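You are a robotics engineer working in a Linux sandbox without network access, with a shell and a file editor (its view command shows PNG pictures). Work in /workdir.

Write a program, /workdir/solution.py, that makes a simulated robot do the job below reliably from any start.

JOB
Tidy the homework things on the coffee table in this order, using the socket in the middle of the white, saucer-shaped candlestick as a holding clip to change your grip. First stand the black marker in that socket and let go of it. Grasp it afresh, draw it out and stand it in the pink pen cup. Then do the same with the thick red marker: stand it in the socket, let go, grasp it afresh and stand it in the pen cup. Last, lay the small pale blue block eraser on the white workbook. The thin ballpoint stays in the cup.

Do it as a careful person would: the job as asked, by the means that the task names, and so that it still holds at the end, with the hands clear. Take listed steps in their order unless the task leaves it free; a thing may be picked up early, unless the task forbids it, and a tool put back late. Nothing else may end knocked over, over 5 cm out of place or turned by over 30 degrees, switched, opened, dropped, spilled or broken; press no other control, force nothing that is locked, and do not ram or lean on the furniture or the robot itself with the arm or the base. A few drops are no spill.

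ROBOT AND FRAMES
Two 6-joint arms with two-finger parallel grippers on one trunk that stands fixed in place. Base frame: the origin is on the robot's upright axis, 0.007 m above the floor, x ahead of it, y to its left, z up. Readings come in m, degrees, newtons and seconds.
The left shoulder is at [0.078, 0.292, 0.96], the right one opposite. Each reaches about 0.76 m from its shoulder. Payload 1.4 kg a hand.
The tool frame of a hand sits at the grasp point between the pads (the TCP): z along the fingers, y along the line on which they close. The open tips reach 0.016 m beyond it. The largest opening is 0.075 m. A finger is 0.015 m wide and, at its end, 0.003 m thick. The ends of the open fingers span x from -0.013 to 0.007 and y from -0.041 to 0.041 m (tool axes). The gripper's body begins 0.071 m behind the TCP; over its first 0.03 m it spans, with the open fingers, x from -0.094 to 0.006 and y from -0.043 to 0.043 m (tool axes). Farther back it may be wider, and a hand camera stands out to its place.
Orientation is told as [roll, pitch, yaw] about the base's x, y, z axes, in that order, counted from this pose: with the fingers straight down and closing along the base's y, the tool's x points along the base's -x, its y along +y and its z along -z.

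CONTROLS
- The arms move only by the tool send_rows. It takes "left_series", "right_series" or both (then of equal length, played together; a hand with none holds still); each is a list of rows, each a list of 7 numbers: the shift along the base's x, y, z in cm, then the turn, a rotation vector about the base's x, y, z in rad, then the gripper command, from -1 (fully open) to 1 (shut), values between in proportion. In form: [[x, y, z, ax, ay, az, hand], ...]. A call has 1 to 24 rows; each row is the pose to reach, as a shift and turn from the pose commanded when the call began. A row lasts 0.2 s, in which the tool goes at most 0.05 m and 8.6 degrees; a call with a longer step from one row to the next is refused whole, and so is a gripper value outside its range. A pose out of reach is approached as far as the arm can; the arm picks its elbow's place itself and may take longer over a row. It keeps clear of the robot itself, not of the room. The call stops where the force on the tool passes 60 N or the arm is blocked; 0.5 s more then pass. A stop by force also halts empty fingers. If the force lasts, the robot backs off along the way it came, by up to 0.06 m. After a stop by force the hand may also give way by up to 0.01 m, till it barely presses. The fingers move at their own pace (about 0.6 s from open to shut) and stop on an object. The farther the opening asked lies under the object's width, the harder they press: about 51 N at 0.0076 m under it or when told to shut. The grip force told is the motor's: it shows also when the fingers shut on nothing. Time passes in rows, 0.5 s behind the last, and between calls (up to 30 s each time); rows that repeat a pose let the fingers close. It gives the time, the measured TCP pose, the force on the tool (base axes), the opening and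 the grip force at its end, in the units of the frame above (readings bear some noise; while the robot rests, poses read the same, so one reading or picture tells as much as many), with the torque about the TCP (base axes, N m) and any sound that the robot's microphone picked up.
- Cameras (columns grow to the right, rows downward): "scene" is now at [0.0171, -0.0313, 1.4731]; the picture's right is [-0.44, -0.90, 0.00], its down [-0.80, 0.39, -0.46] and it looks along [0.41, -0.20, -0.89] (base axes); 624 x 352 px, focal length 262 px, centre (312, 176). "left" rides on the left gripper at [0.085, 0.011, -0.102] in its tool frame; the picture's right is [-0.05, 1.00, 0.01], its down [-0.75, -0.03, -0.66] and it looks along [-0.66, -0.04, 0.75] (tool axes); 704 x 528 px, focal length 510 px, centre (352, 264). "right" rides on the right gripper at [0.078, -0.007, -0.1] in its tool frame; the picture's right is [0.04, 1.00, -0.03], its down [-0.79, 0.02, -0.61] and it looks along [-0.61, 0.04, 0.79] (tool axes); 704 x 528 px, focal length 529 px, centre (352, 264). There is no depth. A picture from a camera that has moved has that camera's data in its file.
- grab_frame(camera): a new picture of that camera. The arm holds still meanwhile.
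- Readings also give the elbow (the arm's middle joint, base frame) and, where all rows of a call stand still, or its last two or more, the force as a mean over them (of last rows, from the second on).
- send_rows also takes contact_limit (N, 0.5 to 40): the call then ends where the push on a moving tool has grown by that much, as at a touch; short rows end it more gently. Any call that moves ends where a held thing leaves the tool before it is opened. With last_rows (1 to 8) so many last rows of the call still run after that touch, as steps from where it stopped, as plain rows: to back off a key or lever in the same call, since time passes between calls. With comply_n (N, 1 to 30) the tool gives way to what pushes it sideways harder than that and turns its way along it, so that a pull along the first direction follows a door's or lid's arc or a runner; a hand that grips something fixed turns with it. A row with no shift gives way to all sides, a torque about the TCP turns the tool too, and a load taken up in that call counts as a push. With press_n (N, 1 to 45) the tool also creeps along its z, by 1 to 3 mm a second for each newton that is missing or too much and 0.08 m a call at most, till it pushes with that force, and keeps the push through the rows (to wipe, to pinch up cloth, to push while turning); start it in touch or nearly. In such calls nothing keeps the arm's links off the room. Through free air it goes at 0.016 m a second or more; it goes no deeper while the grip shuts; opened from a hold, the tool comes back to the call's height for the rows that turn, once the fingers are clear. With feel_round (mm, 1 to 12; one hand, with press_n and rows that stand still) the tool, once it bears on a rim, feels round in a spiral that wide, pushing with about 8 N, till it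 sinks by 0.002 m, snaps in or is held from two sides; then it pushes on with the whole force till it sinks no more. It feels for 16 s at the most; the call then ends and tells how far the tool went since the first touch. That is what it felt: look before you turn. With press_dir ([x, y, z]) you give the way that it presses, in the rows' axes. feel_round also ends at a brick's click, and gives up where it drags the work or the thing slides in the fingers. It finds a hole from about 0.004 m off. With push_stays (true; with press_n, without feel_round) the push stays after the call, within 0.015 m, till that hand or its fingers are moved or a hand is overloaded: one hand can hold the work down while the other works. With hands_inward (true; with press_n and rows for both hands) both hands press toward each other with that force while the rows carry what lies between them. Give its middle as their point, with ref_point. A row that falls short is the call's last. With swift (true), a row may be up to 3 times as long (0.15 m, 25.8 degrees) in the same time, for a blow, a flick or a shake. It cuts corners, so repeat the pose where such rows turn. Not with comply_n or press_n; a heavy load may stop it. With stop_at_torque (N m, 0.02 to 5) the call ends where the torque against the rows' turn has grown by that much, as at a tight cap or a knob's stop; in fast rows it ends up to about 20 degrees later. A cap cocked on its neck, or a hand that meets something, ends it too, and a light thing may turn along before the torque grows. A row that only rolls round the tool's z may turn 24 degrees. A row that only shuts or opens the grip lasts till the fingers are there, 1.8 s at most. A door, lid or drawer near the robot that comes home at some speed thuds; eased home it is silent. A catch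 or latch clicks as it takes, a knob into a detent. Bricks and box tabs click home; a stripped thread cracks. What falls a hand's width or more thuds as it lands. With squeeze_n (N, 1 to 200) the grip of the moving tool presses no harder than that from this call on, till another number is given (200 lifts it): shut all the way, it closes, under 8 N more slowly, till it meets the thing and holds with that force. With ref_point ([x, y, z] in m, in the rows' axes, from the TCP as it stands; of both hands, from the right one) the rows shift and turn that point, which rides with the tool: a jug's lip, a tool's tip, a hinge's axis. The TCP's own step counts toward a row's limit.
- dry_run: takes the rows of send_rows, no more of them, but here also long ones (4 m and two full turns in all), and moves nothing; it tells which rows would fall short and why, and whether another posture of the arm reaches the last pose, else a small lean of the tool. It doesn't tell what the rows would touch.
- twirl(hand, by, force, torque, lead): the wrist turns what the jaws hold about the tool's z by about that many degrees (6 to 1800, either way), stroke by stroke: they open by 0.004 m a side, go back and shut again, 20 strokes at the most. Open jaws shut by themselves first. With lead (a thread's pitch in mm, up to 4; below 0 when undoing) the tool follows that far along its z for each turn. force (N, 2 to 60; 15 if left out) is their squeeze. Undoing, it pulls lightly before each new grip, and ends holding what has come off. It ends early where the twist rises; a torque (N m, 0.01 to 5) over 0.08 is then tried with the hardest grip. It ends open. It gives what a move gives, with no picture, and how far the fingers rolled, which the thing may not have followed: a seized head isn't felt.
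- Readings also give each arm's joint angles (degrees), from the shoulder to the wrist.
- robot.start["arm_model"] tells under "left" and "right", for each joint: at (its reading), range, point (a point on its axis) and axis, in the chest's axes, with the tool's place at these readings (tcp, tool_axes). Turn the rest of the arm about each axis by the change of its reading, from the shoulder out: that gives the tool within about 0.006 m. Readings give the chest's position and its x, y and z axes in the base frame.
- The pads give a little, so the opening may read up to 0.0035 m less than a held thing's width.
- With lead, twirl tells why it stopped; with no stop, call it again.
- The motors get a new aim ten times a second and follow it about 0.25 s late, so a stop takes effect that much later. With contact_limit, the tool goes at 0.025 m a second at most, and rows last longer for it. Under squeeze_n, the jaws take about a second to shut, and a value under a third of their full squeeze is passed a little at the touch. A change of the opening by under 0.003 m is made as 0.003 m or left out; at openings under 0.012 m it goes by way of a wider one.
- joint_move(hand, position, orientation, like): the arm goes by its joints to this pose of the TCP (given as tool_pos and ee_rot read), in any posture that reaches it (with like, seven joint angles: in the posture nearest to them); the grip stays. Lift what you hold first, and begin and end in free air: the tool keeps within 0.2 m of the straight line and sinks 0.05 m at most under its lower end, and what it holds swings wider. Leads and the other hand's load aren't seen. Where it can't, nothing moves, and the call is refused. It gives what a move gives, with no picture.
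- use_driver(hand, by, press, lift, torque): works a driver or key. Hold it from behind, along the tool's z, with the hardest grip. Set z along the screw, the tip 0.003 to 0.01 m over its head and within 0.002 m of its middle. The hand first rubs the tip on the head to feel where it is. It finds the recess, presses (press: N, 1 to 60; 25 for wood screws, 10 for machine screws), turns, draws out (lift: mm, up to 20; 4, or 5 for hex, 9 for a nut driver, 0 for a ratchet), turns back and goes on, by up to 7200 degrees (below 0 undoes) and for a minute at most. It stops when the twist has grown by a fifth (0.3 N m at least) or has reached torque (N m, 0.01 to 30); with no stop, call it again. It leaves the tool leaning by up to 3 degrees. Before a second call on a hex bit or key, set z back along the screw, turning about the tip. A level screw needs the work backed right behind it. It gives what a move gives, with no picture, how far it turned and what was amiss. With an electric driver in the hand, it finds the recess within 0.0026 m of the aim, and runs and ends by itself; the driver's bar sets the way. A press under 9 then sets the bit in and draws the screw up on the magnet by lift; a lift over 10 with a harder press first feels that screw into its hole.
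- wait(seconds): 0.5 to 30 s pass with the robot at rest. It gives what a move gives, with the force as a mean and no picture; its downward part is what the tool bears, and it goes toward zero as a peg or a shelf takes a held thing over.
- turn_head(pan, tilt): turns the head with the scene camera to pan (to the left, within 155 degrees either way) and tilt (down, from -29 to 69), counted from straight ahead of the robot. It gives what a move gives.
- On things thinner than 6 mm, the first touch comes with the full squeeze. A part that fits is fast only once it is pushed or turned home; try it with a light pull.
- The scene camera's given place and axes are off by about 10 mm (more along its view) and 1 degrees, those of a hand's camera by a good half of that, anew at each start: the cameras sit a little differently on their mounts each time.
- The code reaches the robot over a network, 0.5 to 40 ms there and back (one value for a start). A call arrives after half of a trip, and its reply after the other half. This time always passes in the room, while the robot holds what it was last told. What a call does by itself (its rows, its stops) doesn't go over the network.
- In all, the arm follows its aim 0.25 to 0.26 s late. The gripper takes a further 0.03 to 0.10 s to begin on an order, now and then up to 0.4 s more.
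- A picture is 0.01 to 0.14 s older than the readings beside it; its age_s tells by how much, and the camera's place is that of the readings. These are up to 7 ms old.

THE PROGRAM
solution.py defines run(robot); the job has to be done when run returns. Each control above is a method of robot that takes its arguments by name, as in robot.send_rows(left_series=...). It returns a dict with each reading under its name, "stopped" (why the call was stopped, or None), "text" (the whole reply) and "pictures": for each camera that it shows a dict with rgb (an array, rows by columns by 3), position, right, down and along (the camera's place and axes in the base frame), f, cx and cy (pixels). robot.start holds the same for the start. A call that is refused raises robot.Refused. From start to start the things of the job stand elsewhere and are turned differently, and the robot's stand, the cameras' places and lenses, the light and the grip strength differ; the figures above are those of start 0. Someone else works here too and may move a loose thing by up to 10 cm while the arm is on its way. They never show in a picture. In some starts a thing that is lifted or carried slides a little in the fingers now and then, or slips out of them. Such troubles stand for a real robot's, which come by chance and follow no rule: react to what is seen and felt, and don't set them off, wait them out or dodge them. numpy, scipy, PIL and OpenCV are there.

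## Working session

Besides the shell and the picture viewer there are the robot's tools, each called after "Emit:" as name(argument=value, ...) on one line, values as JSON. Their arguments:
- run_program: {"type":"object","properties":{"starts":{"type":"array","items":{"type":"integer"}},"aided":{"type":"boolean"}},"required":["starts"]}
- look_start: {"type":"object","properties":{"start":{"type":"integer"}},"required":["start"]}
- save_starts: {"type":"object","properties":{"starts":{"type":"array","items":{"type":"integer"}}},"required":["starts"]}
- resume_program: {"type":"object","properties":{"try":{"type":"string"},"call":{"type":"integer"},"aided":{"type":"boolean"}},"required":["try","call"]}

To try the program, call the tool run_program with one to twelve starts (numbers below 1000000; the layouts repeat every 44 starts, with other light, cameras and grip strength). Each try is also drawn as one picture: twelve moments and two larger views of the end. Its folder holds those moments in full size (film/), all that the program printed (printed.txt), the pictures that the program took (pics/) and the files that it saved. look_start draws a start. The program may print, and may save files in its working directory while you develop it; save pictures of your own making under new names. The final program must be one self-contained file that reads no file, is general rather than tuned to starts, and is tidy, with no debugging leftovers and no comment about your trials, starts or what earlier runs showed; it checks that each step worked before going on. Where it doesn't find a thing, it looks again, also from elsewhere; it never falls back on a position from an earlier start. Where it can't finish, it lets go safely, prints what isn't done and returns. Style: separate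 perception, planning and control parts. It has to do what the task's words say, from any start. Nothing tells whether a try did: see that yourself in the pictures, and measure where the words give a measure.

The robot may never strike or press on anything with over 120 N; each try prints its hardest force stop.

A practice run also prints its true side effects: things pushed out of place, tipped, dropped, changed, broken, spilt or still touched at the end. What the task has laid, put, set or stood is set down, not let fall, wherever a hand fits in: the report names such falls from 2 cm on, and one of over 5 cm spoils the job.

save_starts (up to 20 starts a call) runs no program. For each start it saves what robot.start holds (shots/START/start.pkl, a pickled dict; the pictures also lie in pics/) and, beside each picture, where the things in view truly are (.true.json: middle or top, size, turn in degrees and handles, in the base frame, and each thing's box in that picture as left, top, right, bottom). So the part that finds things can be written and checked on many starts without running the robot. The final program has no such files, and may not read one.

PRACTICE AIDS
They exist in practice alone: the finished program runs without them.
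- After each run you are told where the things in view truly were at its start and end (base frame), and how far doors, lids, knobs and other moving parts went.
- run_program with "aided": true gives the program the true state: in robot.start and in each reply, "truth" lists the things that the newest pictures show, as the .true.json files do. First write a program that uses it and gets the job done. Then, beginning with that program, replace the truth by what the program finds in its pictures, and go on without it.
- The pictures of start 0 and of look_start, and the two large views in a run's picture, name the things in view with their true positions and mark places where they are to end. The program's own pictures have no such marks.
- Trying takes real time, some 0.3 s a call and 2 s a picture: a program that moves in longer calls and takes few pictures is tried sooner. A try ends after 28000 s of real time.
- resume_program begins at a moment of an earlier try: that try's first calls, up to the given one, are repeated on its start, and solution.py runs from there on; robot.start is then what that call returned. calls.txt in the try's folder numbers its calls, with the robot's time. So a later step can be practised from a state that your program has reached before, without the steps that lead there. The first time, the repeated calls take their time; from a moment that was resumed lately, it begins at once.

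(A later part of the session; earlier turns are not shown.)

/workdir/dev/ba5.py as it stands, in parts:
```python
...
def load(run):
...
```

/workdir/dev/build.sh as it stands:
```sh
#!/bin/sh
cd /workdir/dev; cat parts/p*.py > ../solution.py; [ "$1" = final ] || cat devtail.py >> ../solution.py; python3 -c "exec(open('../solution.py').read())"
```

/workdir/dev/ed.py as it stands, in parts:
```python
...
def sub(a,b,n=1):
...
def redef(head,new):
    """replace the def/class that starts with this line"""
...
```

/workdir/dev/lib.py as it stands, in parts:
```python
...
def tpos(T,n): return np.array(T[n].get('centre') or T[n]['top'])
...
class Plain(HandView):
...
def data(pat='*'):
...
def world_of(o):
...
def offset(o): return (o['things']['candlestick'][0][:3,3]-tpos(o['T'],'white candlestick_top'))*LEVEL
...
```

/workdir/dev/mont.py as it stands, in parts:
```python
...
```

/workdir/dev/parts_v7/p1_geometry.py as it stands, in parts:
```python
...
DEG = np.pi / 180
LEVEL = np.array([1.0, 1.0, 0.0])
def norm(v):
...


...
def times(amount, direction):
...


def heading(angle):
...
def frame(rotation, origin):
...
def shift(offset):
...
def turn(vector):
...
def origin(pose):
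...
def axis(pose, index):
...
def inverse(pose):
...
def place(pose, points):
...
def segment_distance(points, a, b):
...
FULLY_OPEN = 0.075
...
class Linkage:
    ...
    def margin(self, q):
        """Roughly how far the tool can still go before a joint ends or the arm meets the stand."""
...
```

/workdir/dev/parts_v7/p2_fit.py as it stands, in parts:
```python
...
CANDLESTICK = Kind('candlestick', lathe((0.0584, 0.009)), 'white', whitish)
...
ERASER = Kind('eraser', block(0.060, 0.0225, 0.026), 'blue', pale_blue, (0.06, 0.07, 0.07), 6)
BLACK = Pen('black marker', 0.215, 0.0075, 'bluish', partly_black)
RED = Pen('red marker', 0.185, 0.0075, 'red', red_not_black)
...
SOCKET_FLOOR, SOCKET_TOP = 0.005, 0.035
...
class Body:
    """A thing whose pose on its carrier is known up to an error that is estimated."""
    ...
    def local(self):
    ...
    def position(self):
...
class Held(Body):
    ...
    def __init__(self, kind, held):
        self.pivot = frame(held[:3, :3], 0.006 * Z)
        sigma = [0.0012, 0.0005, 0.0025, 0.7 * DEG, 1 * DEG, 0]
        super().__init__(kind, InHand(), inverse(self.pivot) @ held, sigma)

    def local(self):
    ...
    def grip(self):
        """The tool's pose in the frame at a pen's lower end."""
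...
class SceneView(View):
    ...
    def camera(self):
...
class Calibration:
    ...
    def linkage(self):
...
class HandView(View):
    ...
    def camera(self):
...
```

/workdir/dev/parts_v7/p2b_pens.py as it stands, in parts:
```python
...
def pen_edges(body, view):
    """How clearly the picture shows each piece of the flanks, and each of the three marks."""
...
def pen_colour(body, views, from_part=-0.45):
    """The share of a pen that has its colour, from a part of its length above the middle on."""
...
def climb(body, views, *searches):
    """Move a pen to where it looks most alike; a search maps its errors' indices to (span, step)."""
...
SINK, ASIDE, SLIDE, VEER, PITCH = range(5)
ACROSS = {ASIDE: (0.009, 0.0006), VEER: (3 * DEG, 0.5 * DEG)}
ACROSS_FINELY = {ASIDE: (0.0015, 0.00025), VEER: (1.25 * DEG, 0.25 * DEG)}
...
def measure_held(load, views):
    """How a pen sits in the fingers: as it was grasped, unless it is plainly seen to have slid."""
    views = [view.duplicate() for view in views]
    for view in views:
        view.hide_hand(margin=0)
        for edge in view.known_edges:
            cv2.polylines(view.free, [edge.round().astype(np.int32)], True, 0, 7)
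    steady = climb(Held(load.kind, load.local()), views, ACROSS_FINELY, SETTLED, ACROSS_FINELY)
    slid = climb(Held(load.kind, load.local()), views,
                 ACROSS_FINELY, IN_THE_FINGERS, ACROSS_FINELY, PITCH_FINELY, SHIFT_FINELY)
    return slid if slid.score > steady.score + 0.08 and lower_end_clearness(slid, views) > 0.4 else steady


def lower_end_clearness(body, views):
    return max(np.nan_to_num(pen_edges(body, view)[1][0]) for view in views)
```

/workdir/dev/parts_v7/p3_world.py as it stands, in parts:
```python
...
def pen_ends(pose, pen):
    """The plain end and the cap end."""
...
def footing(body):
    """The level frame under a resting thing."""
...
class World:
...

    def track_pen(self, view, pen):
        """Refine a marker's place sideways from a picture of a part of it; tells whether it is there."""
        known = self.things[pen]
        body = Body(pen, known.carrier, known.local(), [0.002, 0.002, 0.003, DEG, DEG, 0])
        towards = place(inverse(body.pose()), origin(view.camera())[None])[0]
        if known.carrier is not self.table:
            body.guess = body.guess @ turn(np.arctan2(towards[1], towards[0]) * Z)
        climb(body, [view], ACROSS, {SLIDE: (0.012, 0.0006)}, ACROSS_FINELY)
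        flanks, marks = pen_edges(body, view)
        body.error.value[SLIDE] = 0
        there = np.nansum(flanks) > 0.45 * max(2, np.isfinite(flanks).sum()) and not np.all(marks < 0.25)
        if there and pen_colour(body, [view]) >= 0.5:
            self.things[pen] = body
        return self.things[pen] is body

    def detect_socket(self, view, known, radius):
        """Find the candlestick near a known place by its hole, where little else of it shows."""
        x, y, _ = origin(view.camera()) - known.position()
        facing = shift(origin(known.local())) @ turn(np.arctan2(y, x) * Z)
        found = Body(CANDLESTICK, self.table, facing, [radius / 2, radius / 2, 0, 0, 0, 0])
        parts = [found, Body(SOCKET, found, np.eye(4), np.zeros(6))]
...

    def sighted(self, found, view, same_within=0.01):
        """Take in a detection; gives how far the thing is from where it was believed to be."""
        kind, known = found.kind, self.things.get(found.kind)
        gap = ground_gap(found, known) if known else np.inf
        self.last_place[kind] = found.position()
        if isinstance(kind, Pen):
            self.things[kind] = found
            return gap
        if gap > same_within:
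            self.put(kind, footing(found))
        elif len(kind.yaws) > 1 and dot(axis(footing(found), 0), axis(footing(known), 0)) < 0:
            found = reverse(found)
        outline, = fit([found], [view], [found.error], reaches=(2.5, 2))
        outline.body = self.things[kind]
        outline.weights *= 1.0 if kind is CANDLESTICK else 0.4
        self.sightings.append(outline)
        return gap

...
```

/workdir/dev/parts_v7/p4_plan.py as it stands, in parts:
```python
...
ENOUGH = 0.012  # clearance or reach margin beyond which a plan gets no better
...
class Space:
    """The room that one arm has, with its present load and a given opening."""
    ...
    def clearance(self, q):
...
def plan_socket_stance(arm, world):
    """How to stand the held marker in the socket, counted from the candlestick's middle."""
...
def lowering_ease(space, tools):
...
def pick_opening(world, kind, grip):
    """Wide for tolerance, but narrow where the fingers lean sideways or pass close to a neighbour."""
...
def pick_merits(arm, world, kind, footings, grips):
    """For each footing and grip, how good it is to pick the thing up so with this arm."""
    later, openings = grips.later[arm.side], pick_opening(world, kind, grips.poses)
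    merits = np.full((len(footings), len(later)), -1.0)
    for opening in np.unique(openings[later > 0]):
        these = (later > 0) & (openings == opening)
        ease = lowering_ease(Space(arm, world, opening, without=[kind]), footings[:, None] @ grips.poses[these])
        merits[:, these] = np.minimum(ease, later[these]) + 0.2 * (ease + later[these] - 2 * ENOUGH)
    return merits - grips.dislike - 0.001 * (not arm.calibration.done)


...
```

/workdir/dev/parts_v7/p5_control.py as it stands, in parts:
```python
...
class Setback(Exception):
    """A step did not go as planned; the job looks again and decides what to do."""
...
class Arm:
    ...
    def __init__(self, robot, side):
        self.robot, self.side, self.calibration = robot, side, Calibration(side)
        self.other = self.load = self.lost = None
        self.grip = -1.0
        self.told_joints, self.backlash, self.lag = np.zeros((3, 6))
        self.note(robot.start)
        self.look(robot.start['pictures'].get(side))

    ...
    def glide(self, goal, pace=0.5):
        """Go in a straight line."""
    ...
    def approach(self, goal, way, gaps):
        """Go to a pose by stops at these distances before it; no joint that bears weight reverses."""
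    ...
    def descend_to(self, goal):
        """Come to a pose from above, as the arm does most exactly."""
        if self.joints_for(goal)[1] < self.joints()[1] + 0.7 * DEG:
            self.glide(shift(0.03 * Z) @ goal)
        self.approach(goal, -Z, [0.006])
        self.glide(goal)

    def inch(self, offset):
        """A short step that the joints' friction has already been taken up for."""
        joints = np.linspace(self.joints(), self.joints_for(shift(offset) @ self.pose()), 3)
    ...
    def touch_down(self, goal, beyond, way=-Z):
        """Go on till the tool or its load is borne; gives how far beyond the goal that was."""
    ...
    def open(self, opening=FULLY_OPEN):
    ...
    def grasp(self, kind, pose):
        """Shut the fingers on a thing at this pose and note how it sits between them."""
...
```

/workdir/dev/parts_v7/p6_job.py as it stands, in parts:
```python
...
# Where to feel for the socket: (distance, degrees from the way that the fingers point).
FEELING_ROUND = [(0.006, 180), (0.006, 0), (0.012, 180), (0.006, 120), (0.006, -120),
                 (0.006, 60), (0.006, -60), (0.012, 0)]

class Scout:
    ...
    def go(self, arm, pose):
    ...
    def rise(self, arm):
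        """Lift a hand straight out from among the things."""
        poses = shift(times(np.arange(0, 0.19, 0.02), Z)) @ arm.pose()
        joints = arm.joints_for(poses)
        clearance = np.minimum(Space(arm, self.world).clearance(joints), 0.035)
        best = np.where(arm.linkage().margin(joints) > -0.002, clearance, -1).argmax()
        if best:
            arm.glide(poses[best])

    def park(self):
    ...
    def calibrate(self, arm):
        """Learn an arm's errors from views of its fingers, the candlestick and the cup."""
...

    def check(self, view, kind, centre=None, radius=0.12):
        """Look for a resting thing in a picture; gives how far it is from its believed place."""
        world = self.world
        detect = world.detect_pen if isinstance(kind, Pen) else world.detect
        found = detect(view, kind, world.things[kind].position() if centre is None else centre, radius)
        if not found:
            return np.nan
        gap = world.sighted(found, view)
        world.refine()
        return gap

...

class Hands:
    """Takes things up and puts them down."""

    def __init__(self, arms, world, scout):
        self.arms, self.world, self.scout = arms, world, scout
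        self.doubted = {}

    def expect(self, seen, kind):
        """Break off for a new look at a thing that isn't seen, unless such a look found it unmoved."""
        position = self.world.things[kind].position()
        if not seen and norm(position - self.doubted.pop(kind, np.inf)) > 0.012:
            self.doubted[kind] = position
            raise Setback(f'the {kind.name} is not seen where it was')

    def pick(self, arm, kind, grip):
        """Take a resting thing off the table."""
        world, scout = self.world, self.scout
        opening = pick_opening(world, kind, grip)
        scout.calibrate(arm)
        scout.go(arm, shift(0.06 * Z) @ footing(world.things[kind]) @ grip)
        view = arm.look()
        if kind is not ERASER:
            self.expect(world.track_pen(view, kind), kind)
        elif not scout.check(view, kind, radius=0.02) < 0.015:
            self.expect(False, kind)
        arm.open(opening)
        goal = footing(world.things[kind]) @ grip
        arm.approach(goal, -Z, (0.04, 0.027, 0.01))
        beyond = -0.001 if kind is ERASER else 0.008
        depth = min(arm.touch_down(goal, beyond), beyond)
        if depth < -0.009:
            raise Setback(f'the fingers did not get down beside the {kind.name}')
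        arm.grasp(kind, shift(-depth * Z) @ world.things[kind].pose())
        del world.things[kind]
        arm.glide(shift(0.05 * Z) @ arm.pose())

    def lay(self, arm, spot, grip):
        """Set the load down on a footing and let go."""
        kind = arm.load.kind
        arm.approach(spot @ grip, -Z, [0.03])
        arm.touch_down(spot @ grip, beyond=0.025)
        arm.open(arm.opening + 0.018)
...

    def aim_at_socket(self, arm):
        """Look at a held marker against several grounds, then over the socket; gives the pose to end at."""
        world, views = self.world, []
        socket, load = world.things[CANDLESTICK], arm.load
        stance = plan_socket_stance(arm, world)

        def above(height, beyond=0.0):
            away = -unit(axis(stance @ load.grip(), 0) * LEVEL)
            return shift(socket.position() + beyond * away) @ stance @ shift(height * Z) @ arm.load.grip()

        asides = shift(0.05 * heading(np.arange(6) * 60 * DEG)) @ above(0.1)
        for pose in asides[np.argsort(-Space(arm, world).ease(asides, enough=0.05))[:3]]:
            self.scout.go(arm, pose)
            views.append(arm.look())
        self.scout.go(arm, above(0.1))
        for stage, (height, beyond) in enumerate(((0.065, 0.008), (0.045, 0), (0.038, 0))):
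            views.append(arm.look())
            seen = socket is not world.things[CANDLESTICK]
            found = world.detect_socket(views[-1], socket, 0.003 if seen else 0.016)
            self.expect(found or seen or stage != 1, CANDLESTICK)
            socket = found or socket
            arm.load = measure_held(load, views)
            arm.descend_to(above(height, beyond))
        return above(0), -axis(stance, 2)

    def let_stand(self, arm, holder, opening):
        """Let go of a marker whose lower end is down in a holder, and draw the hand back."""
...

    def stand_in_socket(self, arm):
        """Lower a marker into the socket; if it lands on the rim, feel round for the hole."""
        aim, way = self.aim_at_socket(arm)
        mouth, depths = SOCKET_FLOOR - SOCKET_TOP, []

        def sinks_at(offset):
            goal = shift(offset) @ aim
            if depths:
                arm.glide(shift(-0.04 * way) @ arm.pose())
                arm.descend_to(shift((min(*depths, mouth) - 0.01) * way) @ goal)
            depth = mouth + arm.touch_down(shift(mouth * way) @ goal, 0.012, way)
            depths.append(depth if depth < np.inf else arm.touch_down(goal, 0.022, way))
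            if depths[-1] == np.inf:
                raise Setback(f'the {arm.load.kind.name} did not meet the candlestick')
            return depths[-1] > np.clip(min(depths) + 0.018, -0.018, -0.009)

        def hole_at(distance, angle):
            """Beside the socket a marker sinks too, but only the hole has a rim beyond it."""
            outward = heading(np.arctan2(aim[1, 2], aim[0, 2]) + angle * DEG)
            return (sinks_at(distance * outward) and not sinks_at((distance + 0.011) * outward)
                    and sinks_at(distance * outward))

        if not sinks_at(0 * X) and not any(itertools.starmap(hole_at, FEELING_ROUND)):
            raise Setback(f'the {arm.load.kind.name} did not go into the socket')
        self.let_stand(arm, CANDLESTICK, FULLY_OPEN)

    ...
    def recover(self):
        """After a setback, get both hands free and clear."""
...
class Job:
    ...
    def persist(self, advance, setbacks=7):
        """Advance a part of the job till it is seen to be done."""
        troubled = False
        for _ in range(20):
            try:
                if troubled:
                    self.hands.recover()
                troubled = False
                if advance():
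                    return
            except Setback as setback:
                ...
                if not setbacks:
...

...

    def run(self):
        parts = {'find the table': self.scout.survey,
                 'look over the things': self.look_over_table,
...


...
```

View /workdir/dev/m.png

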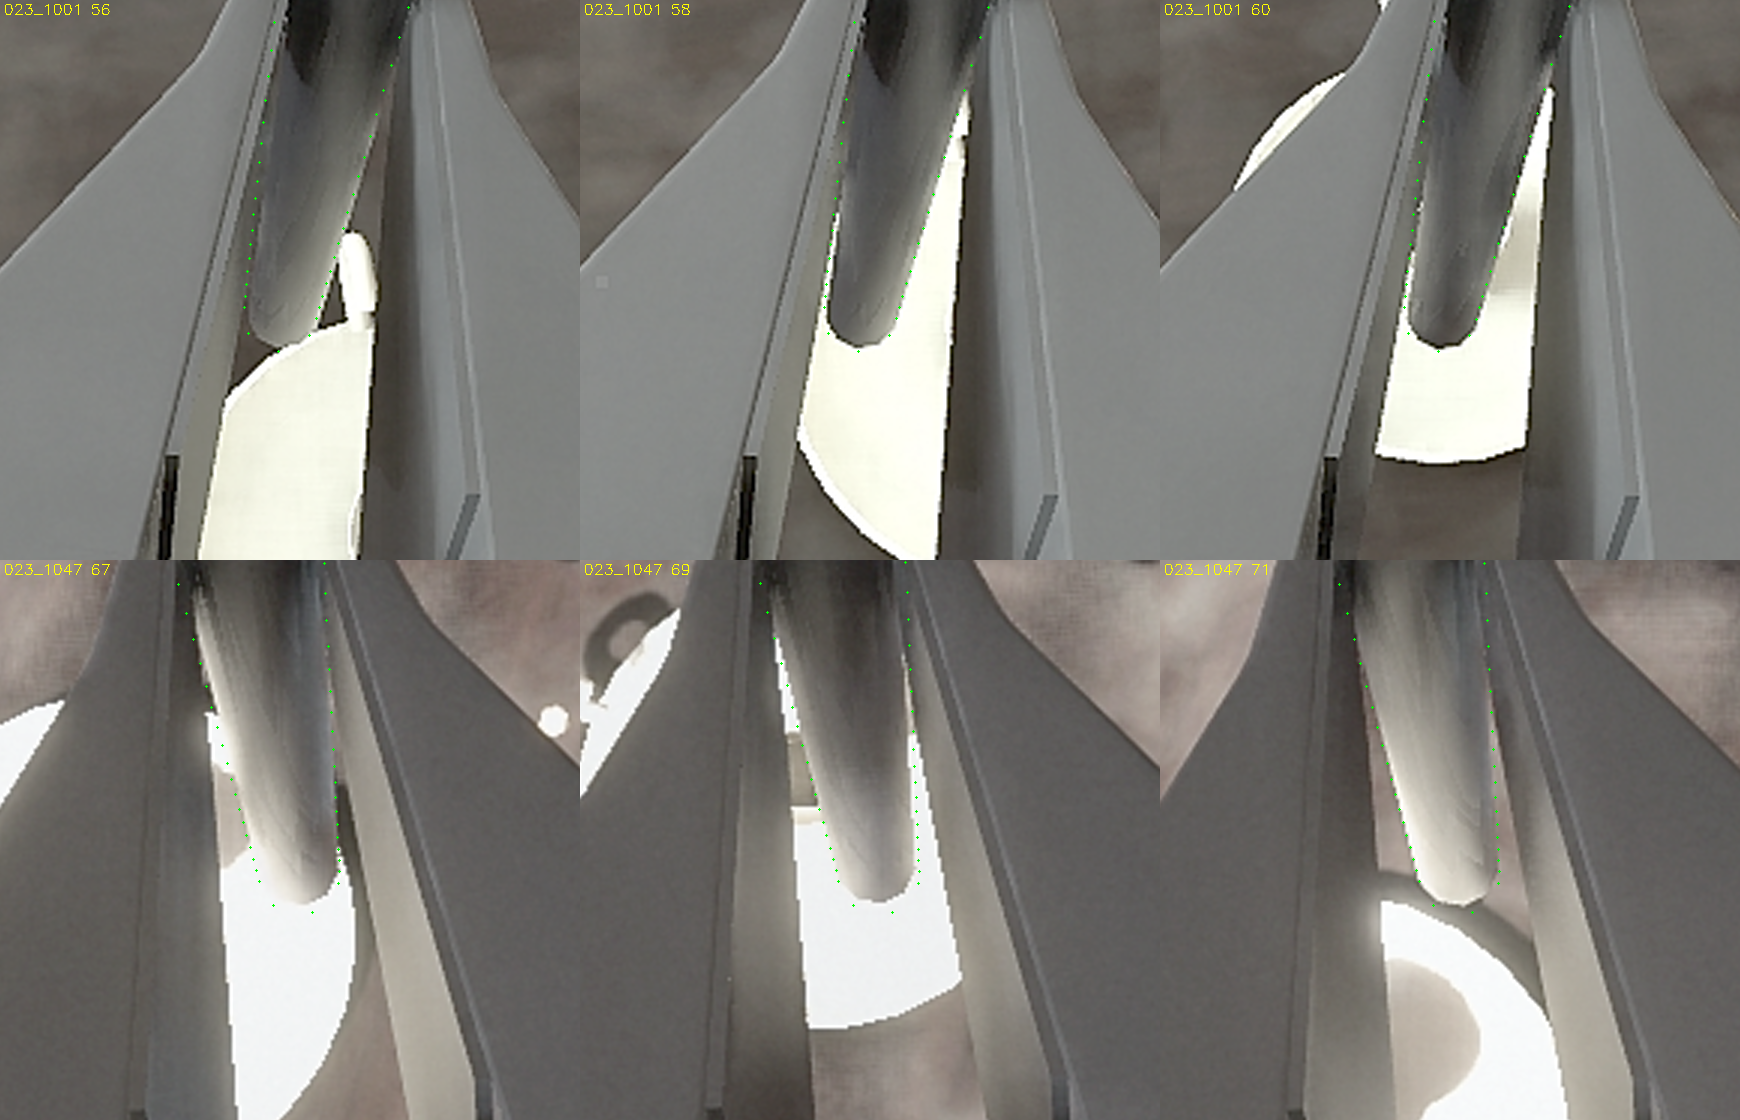

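```bash
cd /workdir/dev; export OMP_NUM_THREADS=1; cat > t_tr.py <<'EOF'
from lib import *
def track(W,view,pen):
    known=W.things[pen];body=Body(pen,known.carrier,known.local(),[0.002,0.002,0.003,DEG,DEG,0])
    climb(body,[view],ACROSS,{SLIDE:(0.012,0.0006)},ACROSS_FINELY);fl,mk=pen_edges(body,view);s=body.score;e=body.error.value[SLIDE]
    there=np.nansum(fl)>0.45*max(2,np.isfinite(fl).sum()) and not np.all(mk<0.25) and pen_colour(body,[view])>=.5
    body.error.sigma[SLIDE]=1;climb(body,[view],{SLIDE:(0.11,0.0008)})
    return there,s,body.score,body.error.value[SLIDE]-e,mk,e
lo,hi=map(float,sys.argv[2:4]);R=[];S={}
for o in data(sys.argv[1]):
    if o['load'] or not o['done']: continue
    for n,k in(('black',BLACK),('red',RED)):
        if k.name not in o['things'] or not o['things'][k.name][1]: continue
        P=o['things'][k.name][0];d=origin(o['tool'])
        if segment_distance((d*LEVEL)[None],*(pen_ends(P,k)*LEVEL))[0]>.012 or not lo<d[2]-P[2,3]<hi: continue
        err=origin(P)-tpos(o['T'],n)-offset(o);W=world_of(o);v=Plain(o);r=track(W,v,k)
        if norm(err*LEVEL)>.012: print('off',o['run'],o['i'],n,'len %.0f side %.0f'%(err@axis(P,2)*1e3,err@np.cross(Z,axis(P,2))*1e3),r[0],'%.2f %.2f %.0f'%(r[1],r[2],r[3]*1e3));continue
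        R.append(r[2]-r[1] if abs(r[3])>.01 else 0)
        if not r[0] or R[-1]>.03: print(o['run'],o['i'],n,r[0],'%.2f %.2f %.0f'%(r[1],r[2],r[3]*1e3),r[4])
        g=W.things[k].guess
        for s in(-.09,-.06,-.03,.03,.06,.09):
            W.things[k].guess=g@shift(s*Z);r=track(W,v,k);S.setdefault(s,[]).append((r[0],r[2]-r[1]))
print(len(R),np.sort(R)[-8:]*100)
for s,A in S.items():
    A=np.array(A);print(s,'passes now %d'%A[:,0].sum(),*['%.2f:%d'%(t,(A[:,0]*(A[:,1]<t)).sum()) for t in(.03,.05,.08,.12)])
EOF
time python3 t_tr.py '02[023]*' .04 .075
```

```text
off 020_start43 56 black len 68 side -34 False 0.13 0.20 94
off 020_start86 51 black len 97 side -11 False 0.17 0.21 50
off 022_start485 50 black len 51 side -43 True 0.24 0.25 20
off 022_start621 59 black len 87 side 13 False 0.17 0.19 69
off 022_start666 145 red len 52 side -85 False 0.09 0.19 101
off 022_start712 57 black len 28 side -1 True 0.30 0.46 -29
off 022_start803 36 black len 42 side -62 False 0.08 0.17 103
023_start1185 55 black False 0.36 0.35 -0 [0.2 0.7 nan]
023_start61 119 black True 0.39 0.44 -24 [0.5 0.1 nan]
off 023_start943 117 black len -124 side -9 True 0.52 0.51 -0
99 [0.  0.  0.  0.  0.  0.  0.  4.7]
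-0.09 passes now 19 0.03:0 0.05:0 0.08:0 0.12:2
-0.06 passes now 68 0.03:1 0.05:1 0.08:4 0.12:6
-0.03 passes now 88 0.03:4 0.05:5 0.08:7 0.12:11
0.03 passes now 99 0.03:7 0.05:9 0.08:12 0.12:23
0.06 passes now 97 0.03:2 0.05:5 0.08:7 0.12:11
0.09 passes now 91 0.03:1 0.05:2 0.08:3 0.12:7
real	0m20.373s
user	0m19.545s
sys	0m0.212s
```

```bash
cd /workdir/dev; export OMP_NUM_THREADS=1; cat > e25.py <<'EOF'
from ed import *
redef('    def track_pen(','''
    def track_pen(self, view, pen):
        """Refine a marker's place sideways from a picture of a part of it; tells whether it is there."""
        known = self.things[pen]
        lying = known.carrier is self.table
        body = Body(pen, known.carrier, known.local(), [0.002, 0.002, 0.003, DEG, DEG, 0])
        if not lying:
            x, y, _ = origin(inverse(body.pose()) @ view.camera())
            body.guess = body.guess @ turn(np.arctan2(y, x) * Z)
        climb(body, [view], ACROSS, {SLIDE: (0.012, 0.0006)}, ACROSS_FINELY)
        flanks, marks = pen_edges(body, view)
        body.error.value[SLIDE] = 0
        there = np.nansum(flanks) > 0.45 * max(2, np.isfinite(flanks).sum()) and not np.all(marks < 0.25)
        if there and lying:
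            farther = Body(pen, self.table, body.local(), np.ones(6))
            there = climb(farther, [view], {SLIDE: (0.11, 0.0008)}).score < body.score + 0.04
        if there and pen_colour(body, [view]) >= 0.5:
            self.things[pen] = body
        return self.things[pen] is body
''')
sub('''    return slid if slid.score > steady.score + 0.08 and lower_end_clearness(slid, views) > 0.4 else steady


def lower_end_clearness(body, views):
    return max(np.nan_to_num(pen_edges(body, view)[1][0]) for view in views)
''','''    for body in (steady, slid):
        body.end_clearness = max(np.nan_to_num(pen_edges(body, view)[1][0]) for view in views)
    return slid if slid.score > steady.score + 0.08 and slid.end_clearness > 0.4 else steady
''')
sub("        self.pivot = frame(held[:3, :3], 0.006 * Z)\n","        self.pivot, self.end_clearness = frame(held[:3, :3], 0.006 * Z), 0.0\n")

# failed grips are disliked
sub('''        ease = lowering_ease(Space(arm, world, opening, without=[kind]), footings[:, None] @ grips.poses[these])
        merits[:, these] = np.minimum(ease, later[these]) + 0.2 * (ease + later[these] - 2 * ENOUGH)
''','''        tools = footings[:, None] @ grips.poses[these]
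        ease = lowering_ease(Space(arm, world, opening, without=[kind]), tools)
        for miss in arm.misses:
            ease -= 0.003 * np.exp(-(((tools - miss) * [1, 1, 1, 30]) ** 2).sum((-1, -2)))
        merits[:, these] = np.minimum(ease, later[these]) + 0.2 * (ease + later[these] - 2 * ENOUGH)
''')
sub('''    """For each footing and grip, how good it is to pick the thing up so with this arm."""''',
    '''    """For each footing and grip, how good it is to pick the thing up so; less so where the like has failed."""''')
sub("        self.grip = -1.0\n","        self.grip, self.misses = -1.0, []\n")

sub('''        self.approach(goal, -Z, [0.006])
        self.glide(goal)
''','''        self.approach(goal, -Z, [0.006])
        if self.pose()[2, 3] > goal[2, 3] + 0.024:
            raise Setback(f'the {self.side} hand met something on its way down')
        self.glide(goal)
''')
sub("        poses = shift(times(np.arange(0, 0.19, 0.02), Z)) @ arm.pose()\n","        lifts = np.arange(0, 0.19, 0.02)\n        poses = shift(times(lifts, Z)) @ arm.pose()\n")
sub('''        clearance = np.minimum(Space(arm, self.world).clearance(joints), 0.035)
        best = np.where(arm.linkage().margin(joints) > -0.002, clearance, -1).argmax()
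''','''        merit = np.minimum(Space(arm, self.world).clearance(joints), 0.035)
        if arm.load:
            merit += 0.01 * np.minimum(lifts, 0.06)
        best = np.where(arm.linkage().margin(joints) > -0.002, merit, -1).argmax()
''')
sub("    def check(self, view, kind, centre=None, radius=0.12):","    def check(self, view, kind, centre=None, radius=0.12, same_within=0.01):")
sub("        gap = world.sighted(found, view)\n","        gap = world.sighted(found, view, same_within)\n")
sub("    def sighted(self, found, view, same_within=0.01):","    def sighted(self, found, view, same_within):")
sub("self.doubted.pop(kind, np.inf)","self.doubted.get(kind, np.inf)")
redef('    def pick(','''
    def pick(self, arm, kind, grip):
        """Take a resting thing off the table."""
        world, scout = self.world, self.scout
        opening = pick_opening(world, kind, grip)
        scout.calibrate(arm)
        scout.go(arm, shift(0.06 * Z) @ footing(world.things[kind]) @ grip)
        if kind is ERASER:
            self.expect(scout.check(arm.look(), kind, radius=0.025, same_within=0.02) < 0.02, kind)
        else:
            self.expect(world.track_pen(arm.look(), kind), kind)
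        arm.open(opening)
        goal = footing(world.things[kind]) @ grip
        arm.misses.append(goal)
        arm.approach(goal, -Z, (0.04, 0.027, 0.01))
        beyond = -0.001 if kind is ERASER else 0.008
        depth = min(arm.touch_down(goal, beyond), beyond)
        if depth < -0.009:
            raise Setback(f'the fingers did not get down beside the {kind.name}')
        pose = shift(-depth * Z) @ world.things[kind].pose()
        if kind is not ERASER:
            world.things[kind].guess = shift(-depth * Z) @ world.things[kind].guess
            self.expect(world.track_pen(arm.look(), kind), kind)
        arm.grasp(kind, pose)
        del world.things[kind], arm.misses[-1]
        arm.glide(shift(0.05 * Z) @ arm.pose())
''')
redef('    def aim_at_socket(','')
redef('    def stand_in_socket(','''
    def stand_in_socket(self, arm):
        """Look at a held marker against several grounds, then lower it into the socket and let go."""
        insertion = Insertion(arm, self.world)
        asides = insertion.above(0.1, 0.05 * heading(np.arange(6) * 60 * DEG))
        for pose in asides[np.argsort(-Space(arm, self.world).ease(asides, enough=0.05))[:3]]:
            self.scout.go(arm, pose)
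            insertion.views.append(arm.look())
        self.scout.go(arm, insertion.above(0.1))
        seen = insertion.look(0.016)
        arm.descend_to(insertion.above(0.065, 0.008 * insertion.outward(0)))
        self.expect(insertion.look(0.003 if seen else 0.016) or seen, CANDLESTICK)
        if not insertion.find_hole():
            raise Setback(f'the {arm.load.kind.name} did not go into the socket')
        self.let_stand(arm, CANDLESTICK, FULLY_OPEN)
''')
sub('''class Hands:
''','''class Insertion:
    """Brings the lower end of a held marker into the socket, by sight and then by touch."""

    def __init__(self, arm, world):
        self.arm, self.world = arm, world
        self.stance = plan_socket_stance(arm, world)
        self.socket, self.grasped = world.things[CANDLESTICK], arm.load
        self.views, self.depths = [], []

    def above(self, height, offset=0.0):
        """The tool's pose with the marker's end this high over the socket's floor."""
        return shift(self.socket.position() + offset) @ self.stance @ shift(height * Z) @ self.arm.load.grip()

    def outward(self, degrees):
        """A level direction, counted from the way that the fingers point."""
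        return heading(degrees * DEG + np.arctan2(*axis(self.above(0), 2)[1::-1]))

    def look(self, radius):
        """Measure socket and marker anew; tells whether the socket is seen this near its believed place."""
        view = self.arm.look()
        found = self.world.detect_socket(view, self.socket, radius)
        self.socket = found or self.socket
        if not self.depths:
            self.views.append(view)
            self.arm.load = measure_held(self.grasped, self.views)
        return bool(found)

    def sinks_at(self, offset):
        """Lower the marker this far from where the socket is seen; tells whether it gets past the rim."""
        arm, depths = self.arm, self.depths
        way, mouth = -axis(self.stance, 2), SOCKET_TOP - SOCKET_FLOOR
        rim = -min([-mouth, *depths])
        if depths:
            arm.glide(shift(-(depths[-1] + rim + 0.025) * way) @ arm.pose())
        arm.descend_to(self.above(rim + 0.015, offset))
        self.look(0.008 if depths else 0.003)
        arm.descend_to(self.above(rim + 0.008, offset))
        depth = arm.touch_down(self.above(mouth, offset), 0.012, way) - mouth
        depths.append(depth if depth < np.inf else arm.touch_down(self.above(0, offset), 0.022, way))
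        if depths[-1] == np.inf:
            raise Setback(f'the {arm.load.kind.name} did not meet the candlestick')
        return depths[-1] > np.clip(min(depths) + 0.018, -0.018, -0.009)

    def hole_at(self, distance, degrees):
        """An end that isn't seen may also sink beside the socket; only the hole has a rim beyond it."""
        here, beyond = times([distance, distance + 0.013], self.outward(degrees))
        if not distance or self.arm.load.end_clearness > 0.5:
            return self.sinks_at(here)
        return self.sinks_at(here) and not self.sinks_at(beyond) and self.sinks_at(here)

    def find_hole(self):
        return any(itertools.starmap(self.hole_at, FEELING_ROUND))


class Hands:
''')
sub('''FEELING_ROUND = [(0.006, 180), (0.006, 0), (0.012, 180), (0.006, 120), (0.006, -120),
''','''FEELING_ROUND = [(0, 0), (0, 0), (0.006, 180), (0.006, 0), (0.012, 180), (0.006, 120), (0.006, -120),
''')
sub('''                troubled = False
                if advance():
                    return
''','''                troubled, done = False, advance()
                self.hands.doubted.clear()
                if done:
                    return
''')
sub('''    def run(self):
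        parts =''','''    def withdraw(self):
        self.hands.recover()
        self.scout.park()
        return True

    def run(self):
        parts =''')
sub('''            self.hands.recover()
            self.scout.park()
        except''','''            self.persist(self.withdraw, setbacks=4)
        except''')
EOF
python3 e25.py && ./build.sh && python3 lint.py; grep -n "descend_to" parts/*.py
```

```text
local reddish b
local any_colour g
local any_colour b
default never given linearise step
default never given cup_stances count
local pose view
default never given deliver attempts
local log s
2348 lines; >110: 21 max 221
parts/p5_control.py:128:    def descend_to(self, goal):
parts/p6_job.py:268:        arm.descend_to(self.above(rim + 0.015, offset))
parts/p6_job.py:270:        arm.descend_to(self.above(rim + 0.008, offset))
parts/p6_job.py:375:        arm.descend_to(insertion.above(0.065, 0.008 * insertion.outward(0)))
parts/p6_job.py:419:        arm.descend_to(above(CUP_TOP + 0.005))
```

```bash
cd /workdir/dev; export OMP_NUM_THREADS=1; cat > e26.py <<'EOF'
from ed import *
sub('''        for miss in arm.misses:
            ease -= 0.003 * np.exp(-(((tools - miss) * [1, 1, 1, 30]) ** 2).sum((-1, -2)))
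        merits[:, these] = np.minimum(ease, later[these]) + 0.2 * (ease + later[these] - 2 * ENOUGH)
''','''        failed = sum(np.exp(-(((tools - miss) * [1, 1, 1, 30]) ** 2).sum((-1, -2))) for miss in arm.misses)
        merits[:, these] = np.minimum(ease, later[these]) + 0.2 * (ease + later[these] - 2 * ENOUGH) - 0.003 * failed
''')
sub('''        del world.things[kind], arm.misses[-1]
''','''        arm.misses.clear()
        del world.things[kind]
''')
EOF
python3 e26.py && ./build.sh && python3 lint.py | tail -1; rm -rf ../runs/00* ../runs/01[0-5]*/film; df -h /workdir | tail -1
```

```text
2348 lines; >110: 22 max 221
/dev/vda        252G  6.0G   76G   8% /
```

Emit:
run_program(starts=[943,1185,41,1231,712,1323,1369,1415,1461,1507,1553], aided=true)

```text
start 943: the program ran to its end; ended at 500 s after 297 calls; force stops 0; side effects: none; picture: runs/024_start943/film.png
truly, at the start (base frame, m): marker middle [0.284, 0.011, 0.451], turned -89.0 degrees; white candlestick top [0.434, 0.292, 0.449], turned 1.0 degrees; marker middle [0.278, 0.08, 0.451], turned -89.0 degrees; eraser middle [0.268, 0.136, 0.456], turned -25.0 degrees; workbook middle [0.406, -0.169, 0.451], turned -159.0 degrees; ballpoint pen middle [0.477, 0.133, 0.531], turned -90.0 degrees; pen cup middle [0.457, 0.132, 0.507], turned -89.0 degrees; enamel candlestick middle [0.446, 0.292, 0.461], turned 1.0 degrees; coffee table middle [0.445, 0.152, 0.223], turned -91.0 degrees; glass middle [0.607, 0.539, 0.509], turned -89.0 degrees
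truly, at the end (base frame, m): marker middle [0.48, 0.124, 0.55], turned 171.0 degrees; white candlestick top [0.435, 0.292, 0.449], turned 1.0 degrees; marker middle [0.455, 0.145, 0.54], turned -162.0 degrees; eraser middle [0.406, -0.167, 0.47], turned -69.0 degrees; workbook middle [0.406, -0.169, 0.451], turned -159.0 degrees; glass middle [0.607, 0.539, 0.509], turned -89.0 degrees

start 1185: the program ran to its end; ended at 570 s after 335 calls; force stops 0; side effects: none; picture: runs/024_start1185/film.png
truly, at the start (base frame, m): marker middle [0.458, -0.068, 0.456], turned -87.0 degrees; marker middle [0.449, 0.001, 0.456], turned -87.0 degrees; eraser middle [0.452, 0.076, 0.462], turned 168.0 degrees; workbook middle [0.654, -0.264, 0.456], turned 146.0 degrees; ballpoint pen middle [0.612, 0.03, 0.535], turned 139.0 degrees; pen cup middle [0.624, 0.045, 0.511], turned 140.0 degrees; enamel candlestick middle [0.613, 0.22, 0.466], turned 3.0 degrees; coffee table middle [0.616, 0.08, 0.224], turned -89.0 degrees
truly, at the end (base frame, m): marker middle [0.595, 0.051, 0.559], turned 15.0 degrees; white candlestick top [0.601, 0.219, 0.454], turned 3.0 degrees; marker middle [0.615, 0.041, 0.545], turned 124.0 degrees; eraser middle [0.629, -0.242, 0.476], turned 117.0 degrees; workbook middle [0.654, -0.264, 0.456], turned 146.0 degrees
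Trying again: the red marker did not go down to the bottom of the cup.

start 41: the program ran to its end; ended at 486 s after 300 calls; force stops 0; side effects: none; picture: runs/024_start41/film.png
truly, at the start (base frame, m): marker middle [0.458, -0.068, 0.456], turned -87.0 degrees; white candlestick top [0.601, 0.219, 0.454], turned 3.0 degrees; marker middle [0.449, 0.001, 0.456], turned -87.0 degrees; eraser middle [0.452, 0.076, 0.462], turned 168.0 degrees; workbook middle [0.654, -0.264, 0.456], turned 146.0 degrees; enamel candlestick middle [0.613, 0.22, 0.466], turned 3.0 degrees; pen cup middle [0.624, 0.045, 0.511], turned 140.0 degrees; coffee table middle [0.616, 0.08, 0.224], turned -89.0 degrees
truly, at the end (base frame, m): marker middle [0.615, 0.05, 0.56], turned 131.0 degrees; white candlestick top [0.602, 0.219, 0.454], turned 3.0 degrees; marker middle [0.646, 0.027, 0.545], turned 99.0 degrees; eraser middle [0.632, -0.247, 0.476], turned 116.0 degrees; workbook middle [0.654, -0.264, 0.456], turned 146.0 degrees

start 1231: the program ran to its end; ended at 549 s after 330 calls; force stops 0; side effects: none; picture: runs/024_start1231/film.png
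truly, at the start (base frame, m): marker middle [0.302, -0.089, 0.447], turned -88.0 degrees; white candlestick top [0.447, 0.194, 0.445], turned 2.0 degrees; marker middle [0.294, -0.02, 0.447], turned -88.0 degrees; eraser middle [0.294, 0.159, 0.453], turned 58.0 degrees; workbook middle [0.539, -0.294, 0.447], turned -74.0 degrees; ballpoint pen middle [0.469, 0.029, 0.526], turned 24.0 degrees; pen cup middle [0.478, 0.012, 0.502], turned 24.0 degrees; enamel candlestick middle [0.46, 0.195, 0.457], turned 2.0 degrees; coffee table middle [0.46, 0.055, 0.218], turned -90.0 degrees
truly, at the end (base frame, m): marker middle [0.489, 0.017, 0.551], turned 17.0 degrees; white candlestick top [0.449, 0.193, 0.445], turned 2.0 degrees; pen cup top [0.478, 0.012, 0.444], turned 24.0 degrees; marker middle [0.468, 0.007, 0.536], turned 36.0 degrees; eraser middle [0.538, -0.295, 0.467], turned -164.0 degrees; workbook middle [0.539, -0.294, 0.447], turned -74.0 degrees

start 712: the program ran to its end; ended at 571 s after 350 calls; force stops 0; side effects: none; picture: runs/024_start712/film.png
truly, at the start (base frame, m): marker middle [0.413, -0.077, 0.427], turned -89.0 degrees; white candlestick top [0.549, 0.15, 0.424], turned 1.0 degrees; marker middle [0.41, -0.102, 0.427], turned -89.0 degrees; eraser middle [0.426, 0.057, 0.433], turned -45.0 degrees; workbook middle [0.566, -0.33, 0.426], turned 39.0 degrees; ballpoint pen middle [0.597, -0.031, 0.506], turned -89.0 degrees; enamel candlestick middle [0.561, 0.15, 0.437], turned 1.0 degrees; pen cup middle [0.577, -0.032, 0.482], turned -88.0 degrees
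truly, at the end (base frame, m): marker middle [0.564, -0.008, 0.529], turned -21.0 degrees; white candlestick top [0.55, 0.15, 0.424], turned 1.0 degrees; marker middle [0.578, -0.048, 0.516], turned -35.0 degrees; eraser middle [0.57, -0.331, 0.447], turned -92.0 degrees; workbook middle [0.567, -0.33, 0.426], turned 39.0 degrees
Trying again: the candlestick is not seen where it was.

start 1323: the program ran to its end; ended at 447 s after 289 calls; force stops 0; side effects: none; picture: runs/024_start1323/film.png
truly, at the start (base frame, m): marker middle [0.298, -0.235, 0.438], turned -94.0 degrees; white candlestick top [0.48, -0.031, 0.436], turned 114.0 degrees; marker middle [0.287, -0.211, 0.438], turned -94.0 degrees; eraser middle [0.341, -0.133, 0.444], turned -115.0 degrees; workbook middle [0.402, -0.484, 0.438], turned -14.0 degrees; ballpoint pen middle [0.494, -0.168, 0.518], turned -138.0 degrees; pen cup middle [0.48, -0.154, 0.494], turned -137.0 degrees; enamel candlestick middle [0.475, -0.019, 0.448], turned 114.0 degrees; coffee table middle [0.456, -0.155, 0.215], turned -95.0 degrees
truly, at the end (base frame, m): marker middle [0.492, -0.149, 0.542], turned 47.0 degrees; white candlestick top [0.482, -0.029, 0.436], turned 114.0 degrees; marker middle [0.475, -0.166, 0.528], turned 35.0 degrees; eraser middle [0.403, -0.485, 0.458], turned 176.0 degrees; workbook middle [0.402, -0.484, 0.438], turned -14.0 degrees
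Trying again: the red marker is not seen where it was.

start 1369: the program ran to its end; ended at 555 s after 330 calls; force stops 0; side effects: none; picture: runs/024_start1369/film.png
truly, at the start (base frame, m): marker middle [0.325, 0.062, 0.429], turned -88.0 degrees; white candlestick top [0.457, 0.294, 0.427], turned 2.0 degrees; marker middle [0.323, 0.038, 0.429], turned -88.0 degrees; eraser middle [0.354, 0.241, 0.434], turned -16.0 degrees; workbook middle [0.49, -0.188, 0.428], turned -149.0 degrees; ballpoint pen middle [0.503, 0.137, 0.508], turned -88.0 degrees; pen cup middle [0.484, 0.135, 0.484], turned -88.0 degrees; enamel candlestick middle [0.469, 0.294, 0.439], turned 2.0 degrees; glass middle [0.617, 0.527, 0.486], turned -88.0 degrees; coffee table middle [0.471, 0.154, 0.211], turned -89.0 degrees
truly, at the end (base frame, m): marker middle [0.482, 0.148, 0.533], turned 36.0 degrees; white candlestick top [0.457, 0.294, 0.427], turned 2.0 degrees; marker middle [0.481, 0.12, 0.518], turned 38.0 degrees; eraser middle [0.494, -0.188, 0.448], turned 0.0 degrees; workbook middle [0.49, -0.188, 0.428], turned -149.0 degrees

start 1415: the program ran to its end; ended at 702 s after 417 calls; force stops 0; side effects: none; picture: runs/024_start1415/film.png
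truly, at the start (base frame, m): marker middle [0.247, -0.076, 0.418], turned -92.0 degrees; white candlestick top [0.393, 0.144, 0.416], turned -2.0 degrees; marker middle [0.243, -0.101, 0.418], turned -92.0 degrees; workbook middle [0.424, -0.359, 0.418], turned -8.0 degrees; ballpoint pen middle [0.425, -0.032, 0.498], turned -83.0 degrees; pen cup middle [0.406, -0.035, 0.474], turned -82.0 degrees; enamel candlestick middle [0.406, 0.144, 0.428], turned -2.0 degrees; coffee table middle [0.397, 0.004, 0.203], turned -93.0 degrees; glass middle [0.567, 0.361, 0.476], turned -92.0 degrees
truly, at the end (base frame, m): marker middle [0.407, -0.025, 0.522], turned 123.0 degrees; white candlestick top [0.393, 0.145, 0.416], turned -2.0 degrees; pen cup top [0.406, -0.035, 0.415], turned -82.0 degrees; marker middle [0.408, -0.048, 0.507], turned -109.0 degrees; eraser middle [0.421, -0.356, 0.438], turned 41.0 degrees; workbook middle [0.424, -0.359, 0.418], turned -8.0 degrees

start 1461: the program ran to its end; ended at 498 s after 305 calls; force stops 0; side effects: none; picture: runs/024_start1461/film.png
truly, at the start (base frame, m): marker middle [0.342, -0.01, 0.452], turned -84.0 degrees; white candlestick top [0.461, 0.236, 0.449], turned 6.0 degrees; marker middle [0.327, 0.011, 0.452], turned -84.0 degrees; eraser middle [0.333, 0.092, 0.457], turned -158.0 degrees; workbook middle [0.562, -0.246, 0.451], turned 161.0 degrees; ballpoint pen middle [0.519, 0.082, 0.531], turned -84.0 degrees; pen cup middle [0.499, 0.079, 0.507], turned -84.0 degrees; enamel candlestick middle [0.474, 0.237, 0.461], turned 6.0 degrees; coffee table middle [0.485, 0.097, 0.225], turned -85.0 degrees
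truly, at the end (base frame, m): marker middle [0.496, 0.094, 0.556], turned 70.0 degrees; white candlestick top [0.462, 0.236, 0.449], turned 6.0 degrees; marker middle [0.503, 0.069, 0.541], turned 24.0 degrees; eraser middle [0.563, -0.246, 0.471], turned 130.0 degrees; workbook middle [0.562, -0.246, 0.451], turned 161.0 degrees

start 1507: the program ran to its end; ended at 458 s after 295 calls; force stops 0; side effects: none; picture: runs/024_start1507/film.png
truly, at the start (base frame, m): marker middle [0.287, 0.137, 0.457], turned -86.0 degrees; white candlestick top [0.415, 0.38, 0.454], turned 4.0 degrees; marker middle [0.273, 0.16, 0.457], turned -86.0 degrees; eraser middle [0.35, 0.259, 0.463], turned 112.0 degrees; workbook middle [0.47, -0.068, 0.456], turned -172.0 degrees; ballpoint pen middle [0.467, 0.225, 0.536], turned -86.0 degrees; pen cup middle [0.448, 0.222, 0.512], turned -86.0 degrees; enamel candlestick middle [0.428, 0.381, 0.467], turned 4.0 degrees; glass middle [0.573, 0.636, 0.514], turned -86.0 degrees; coffee table middle [0.434, 0.241, 0.229], turned -87.0 degrees
truly, at the end (base frame, m): marker middle [0.444, 0.21, 0.561], turned 38.0 degrees; white candlestick top [0.418, 0.384, 0.454], turned 5.0 degrees; marker middle [0.443, 0.235, 0.546], turned -158.0 degrees; eraser middle [0.473, -0.07, 0.477], turned 59.0 degrees; workbook middle [0.47, -0.068, 0.456], turned -172.0 degrees; enamel candlestick middle [0.431, 0.385, 0.467], turned 5.0 degrees; glass middle [0.573, 0.636, 0.514], turned -86.0 degrees
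Trying again: the black marker is not seen where it was.

start 1553: the program ran to its end; ended at 721 s after 427 calls; force stops 0; side effects: none; picture: runs/024_start1553/film.png
truly, at the start (base frame, m): marker middle [0.562, 0.018, 0.449], turned 87.0 degrees; white candlestick top [0.381, -0.23, 0.447], turned -132.0 degrees; marker middle [0.563, -0.052, 0.449], turned 87.0 degrees; eraser middle [0.574, -0.199, 0.454], turned 5.0 degrees; workbook middle [0.381, 0.268, 0.448], turned 6.0 degrees; ballpoint pen middle [0.376, -0.093, 0.528], turned 127.0 degrees; pen cup middle [0.391, -0.08, 0.504], turned 128.0 degrees; enamel candlestick middle [0.372, -0.24, 0.459], turned -132.0 degrees; coffee table middle [0.389, -0.112, 0.217], turned 85.0 degrees
truly, at the end (base frame, m): marker middle [0.369, -0.061, 0.553], turned 139.0 degrees; white candlestick top [0.381, -0.23, 0.447], turned -132.0 degrees; marker middle [0.397, -0.092, 0.538], turned 20.0 degrees; eraser middle [0.381, 0.266, 0.468], turned 36.0 degrees; workbook middle [0.381, 0.268, 0.448], turned 6.0 degrees
truly, parts that move: soundbar power button slides from 0 (shut) to 2 (open) mm: -0 at the start, -0 to -0 on the way, -0 at the end
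```

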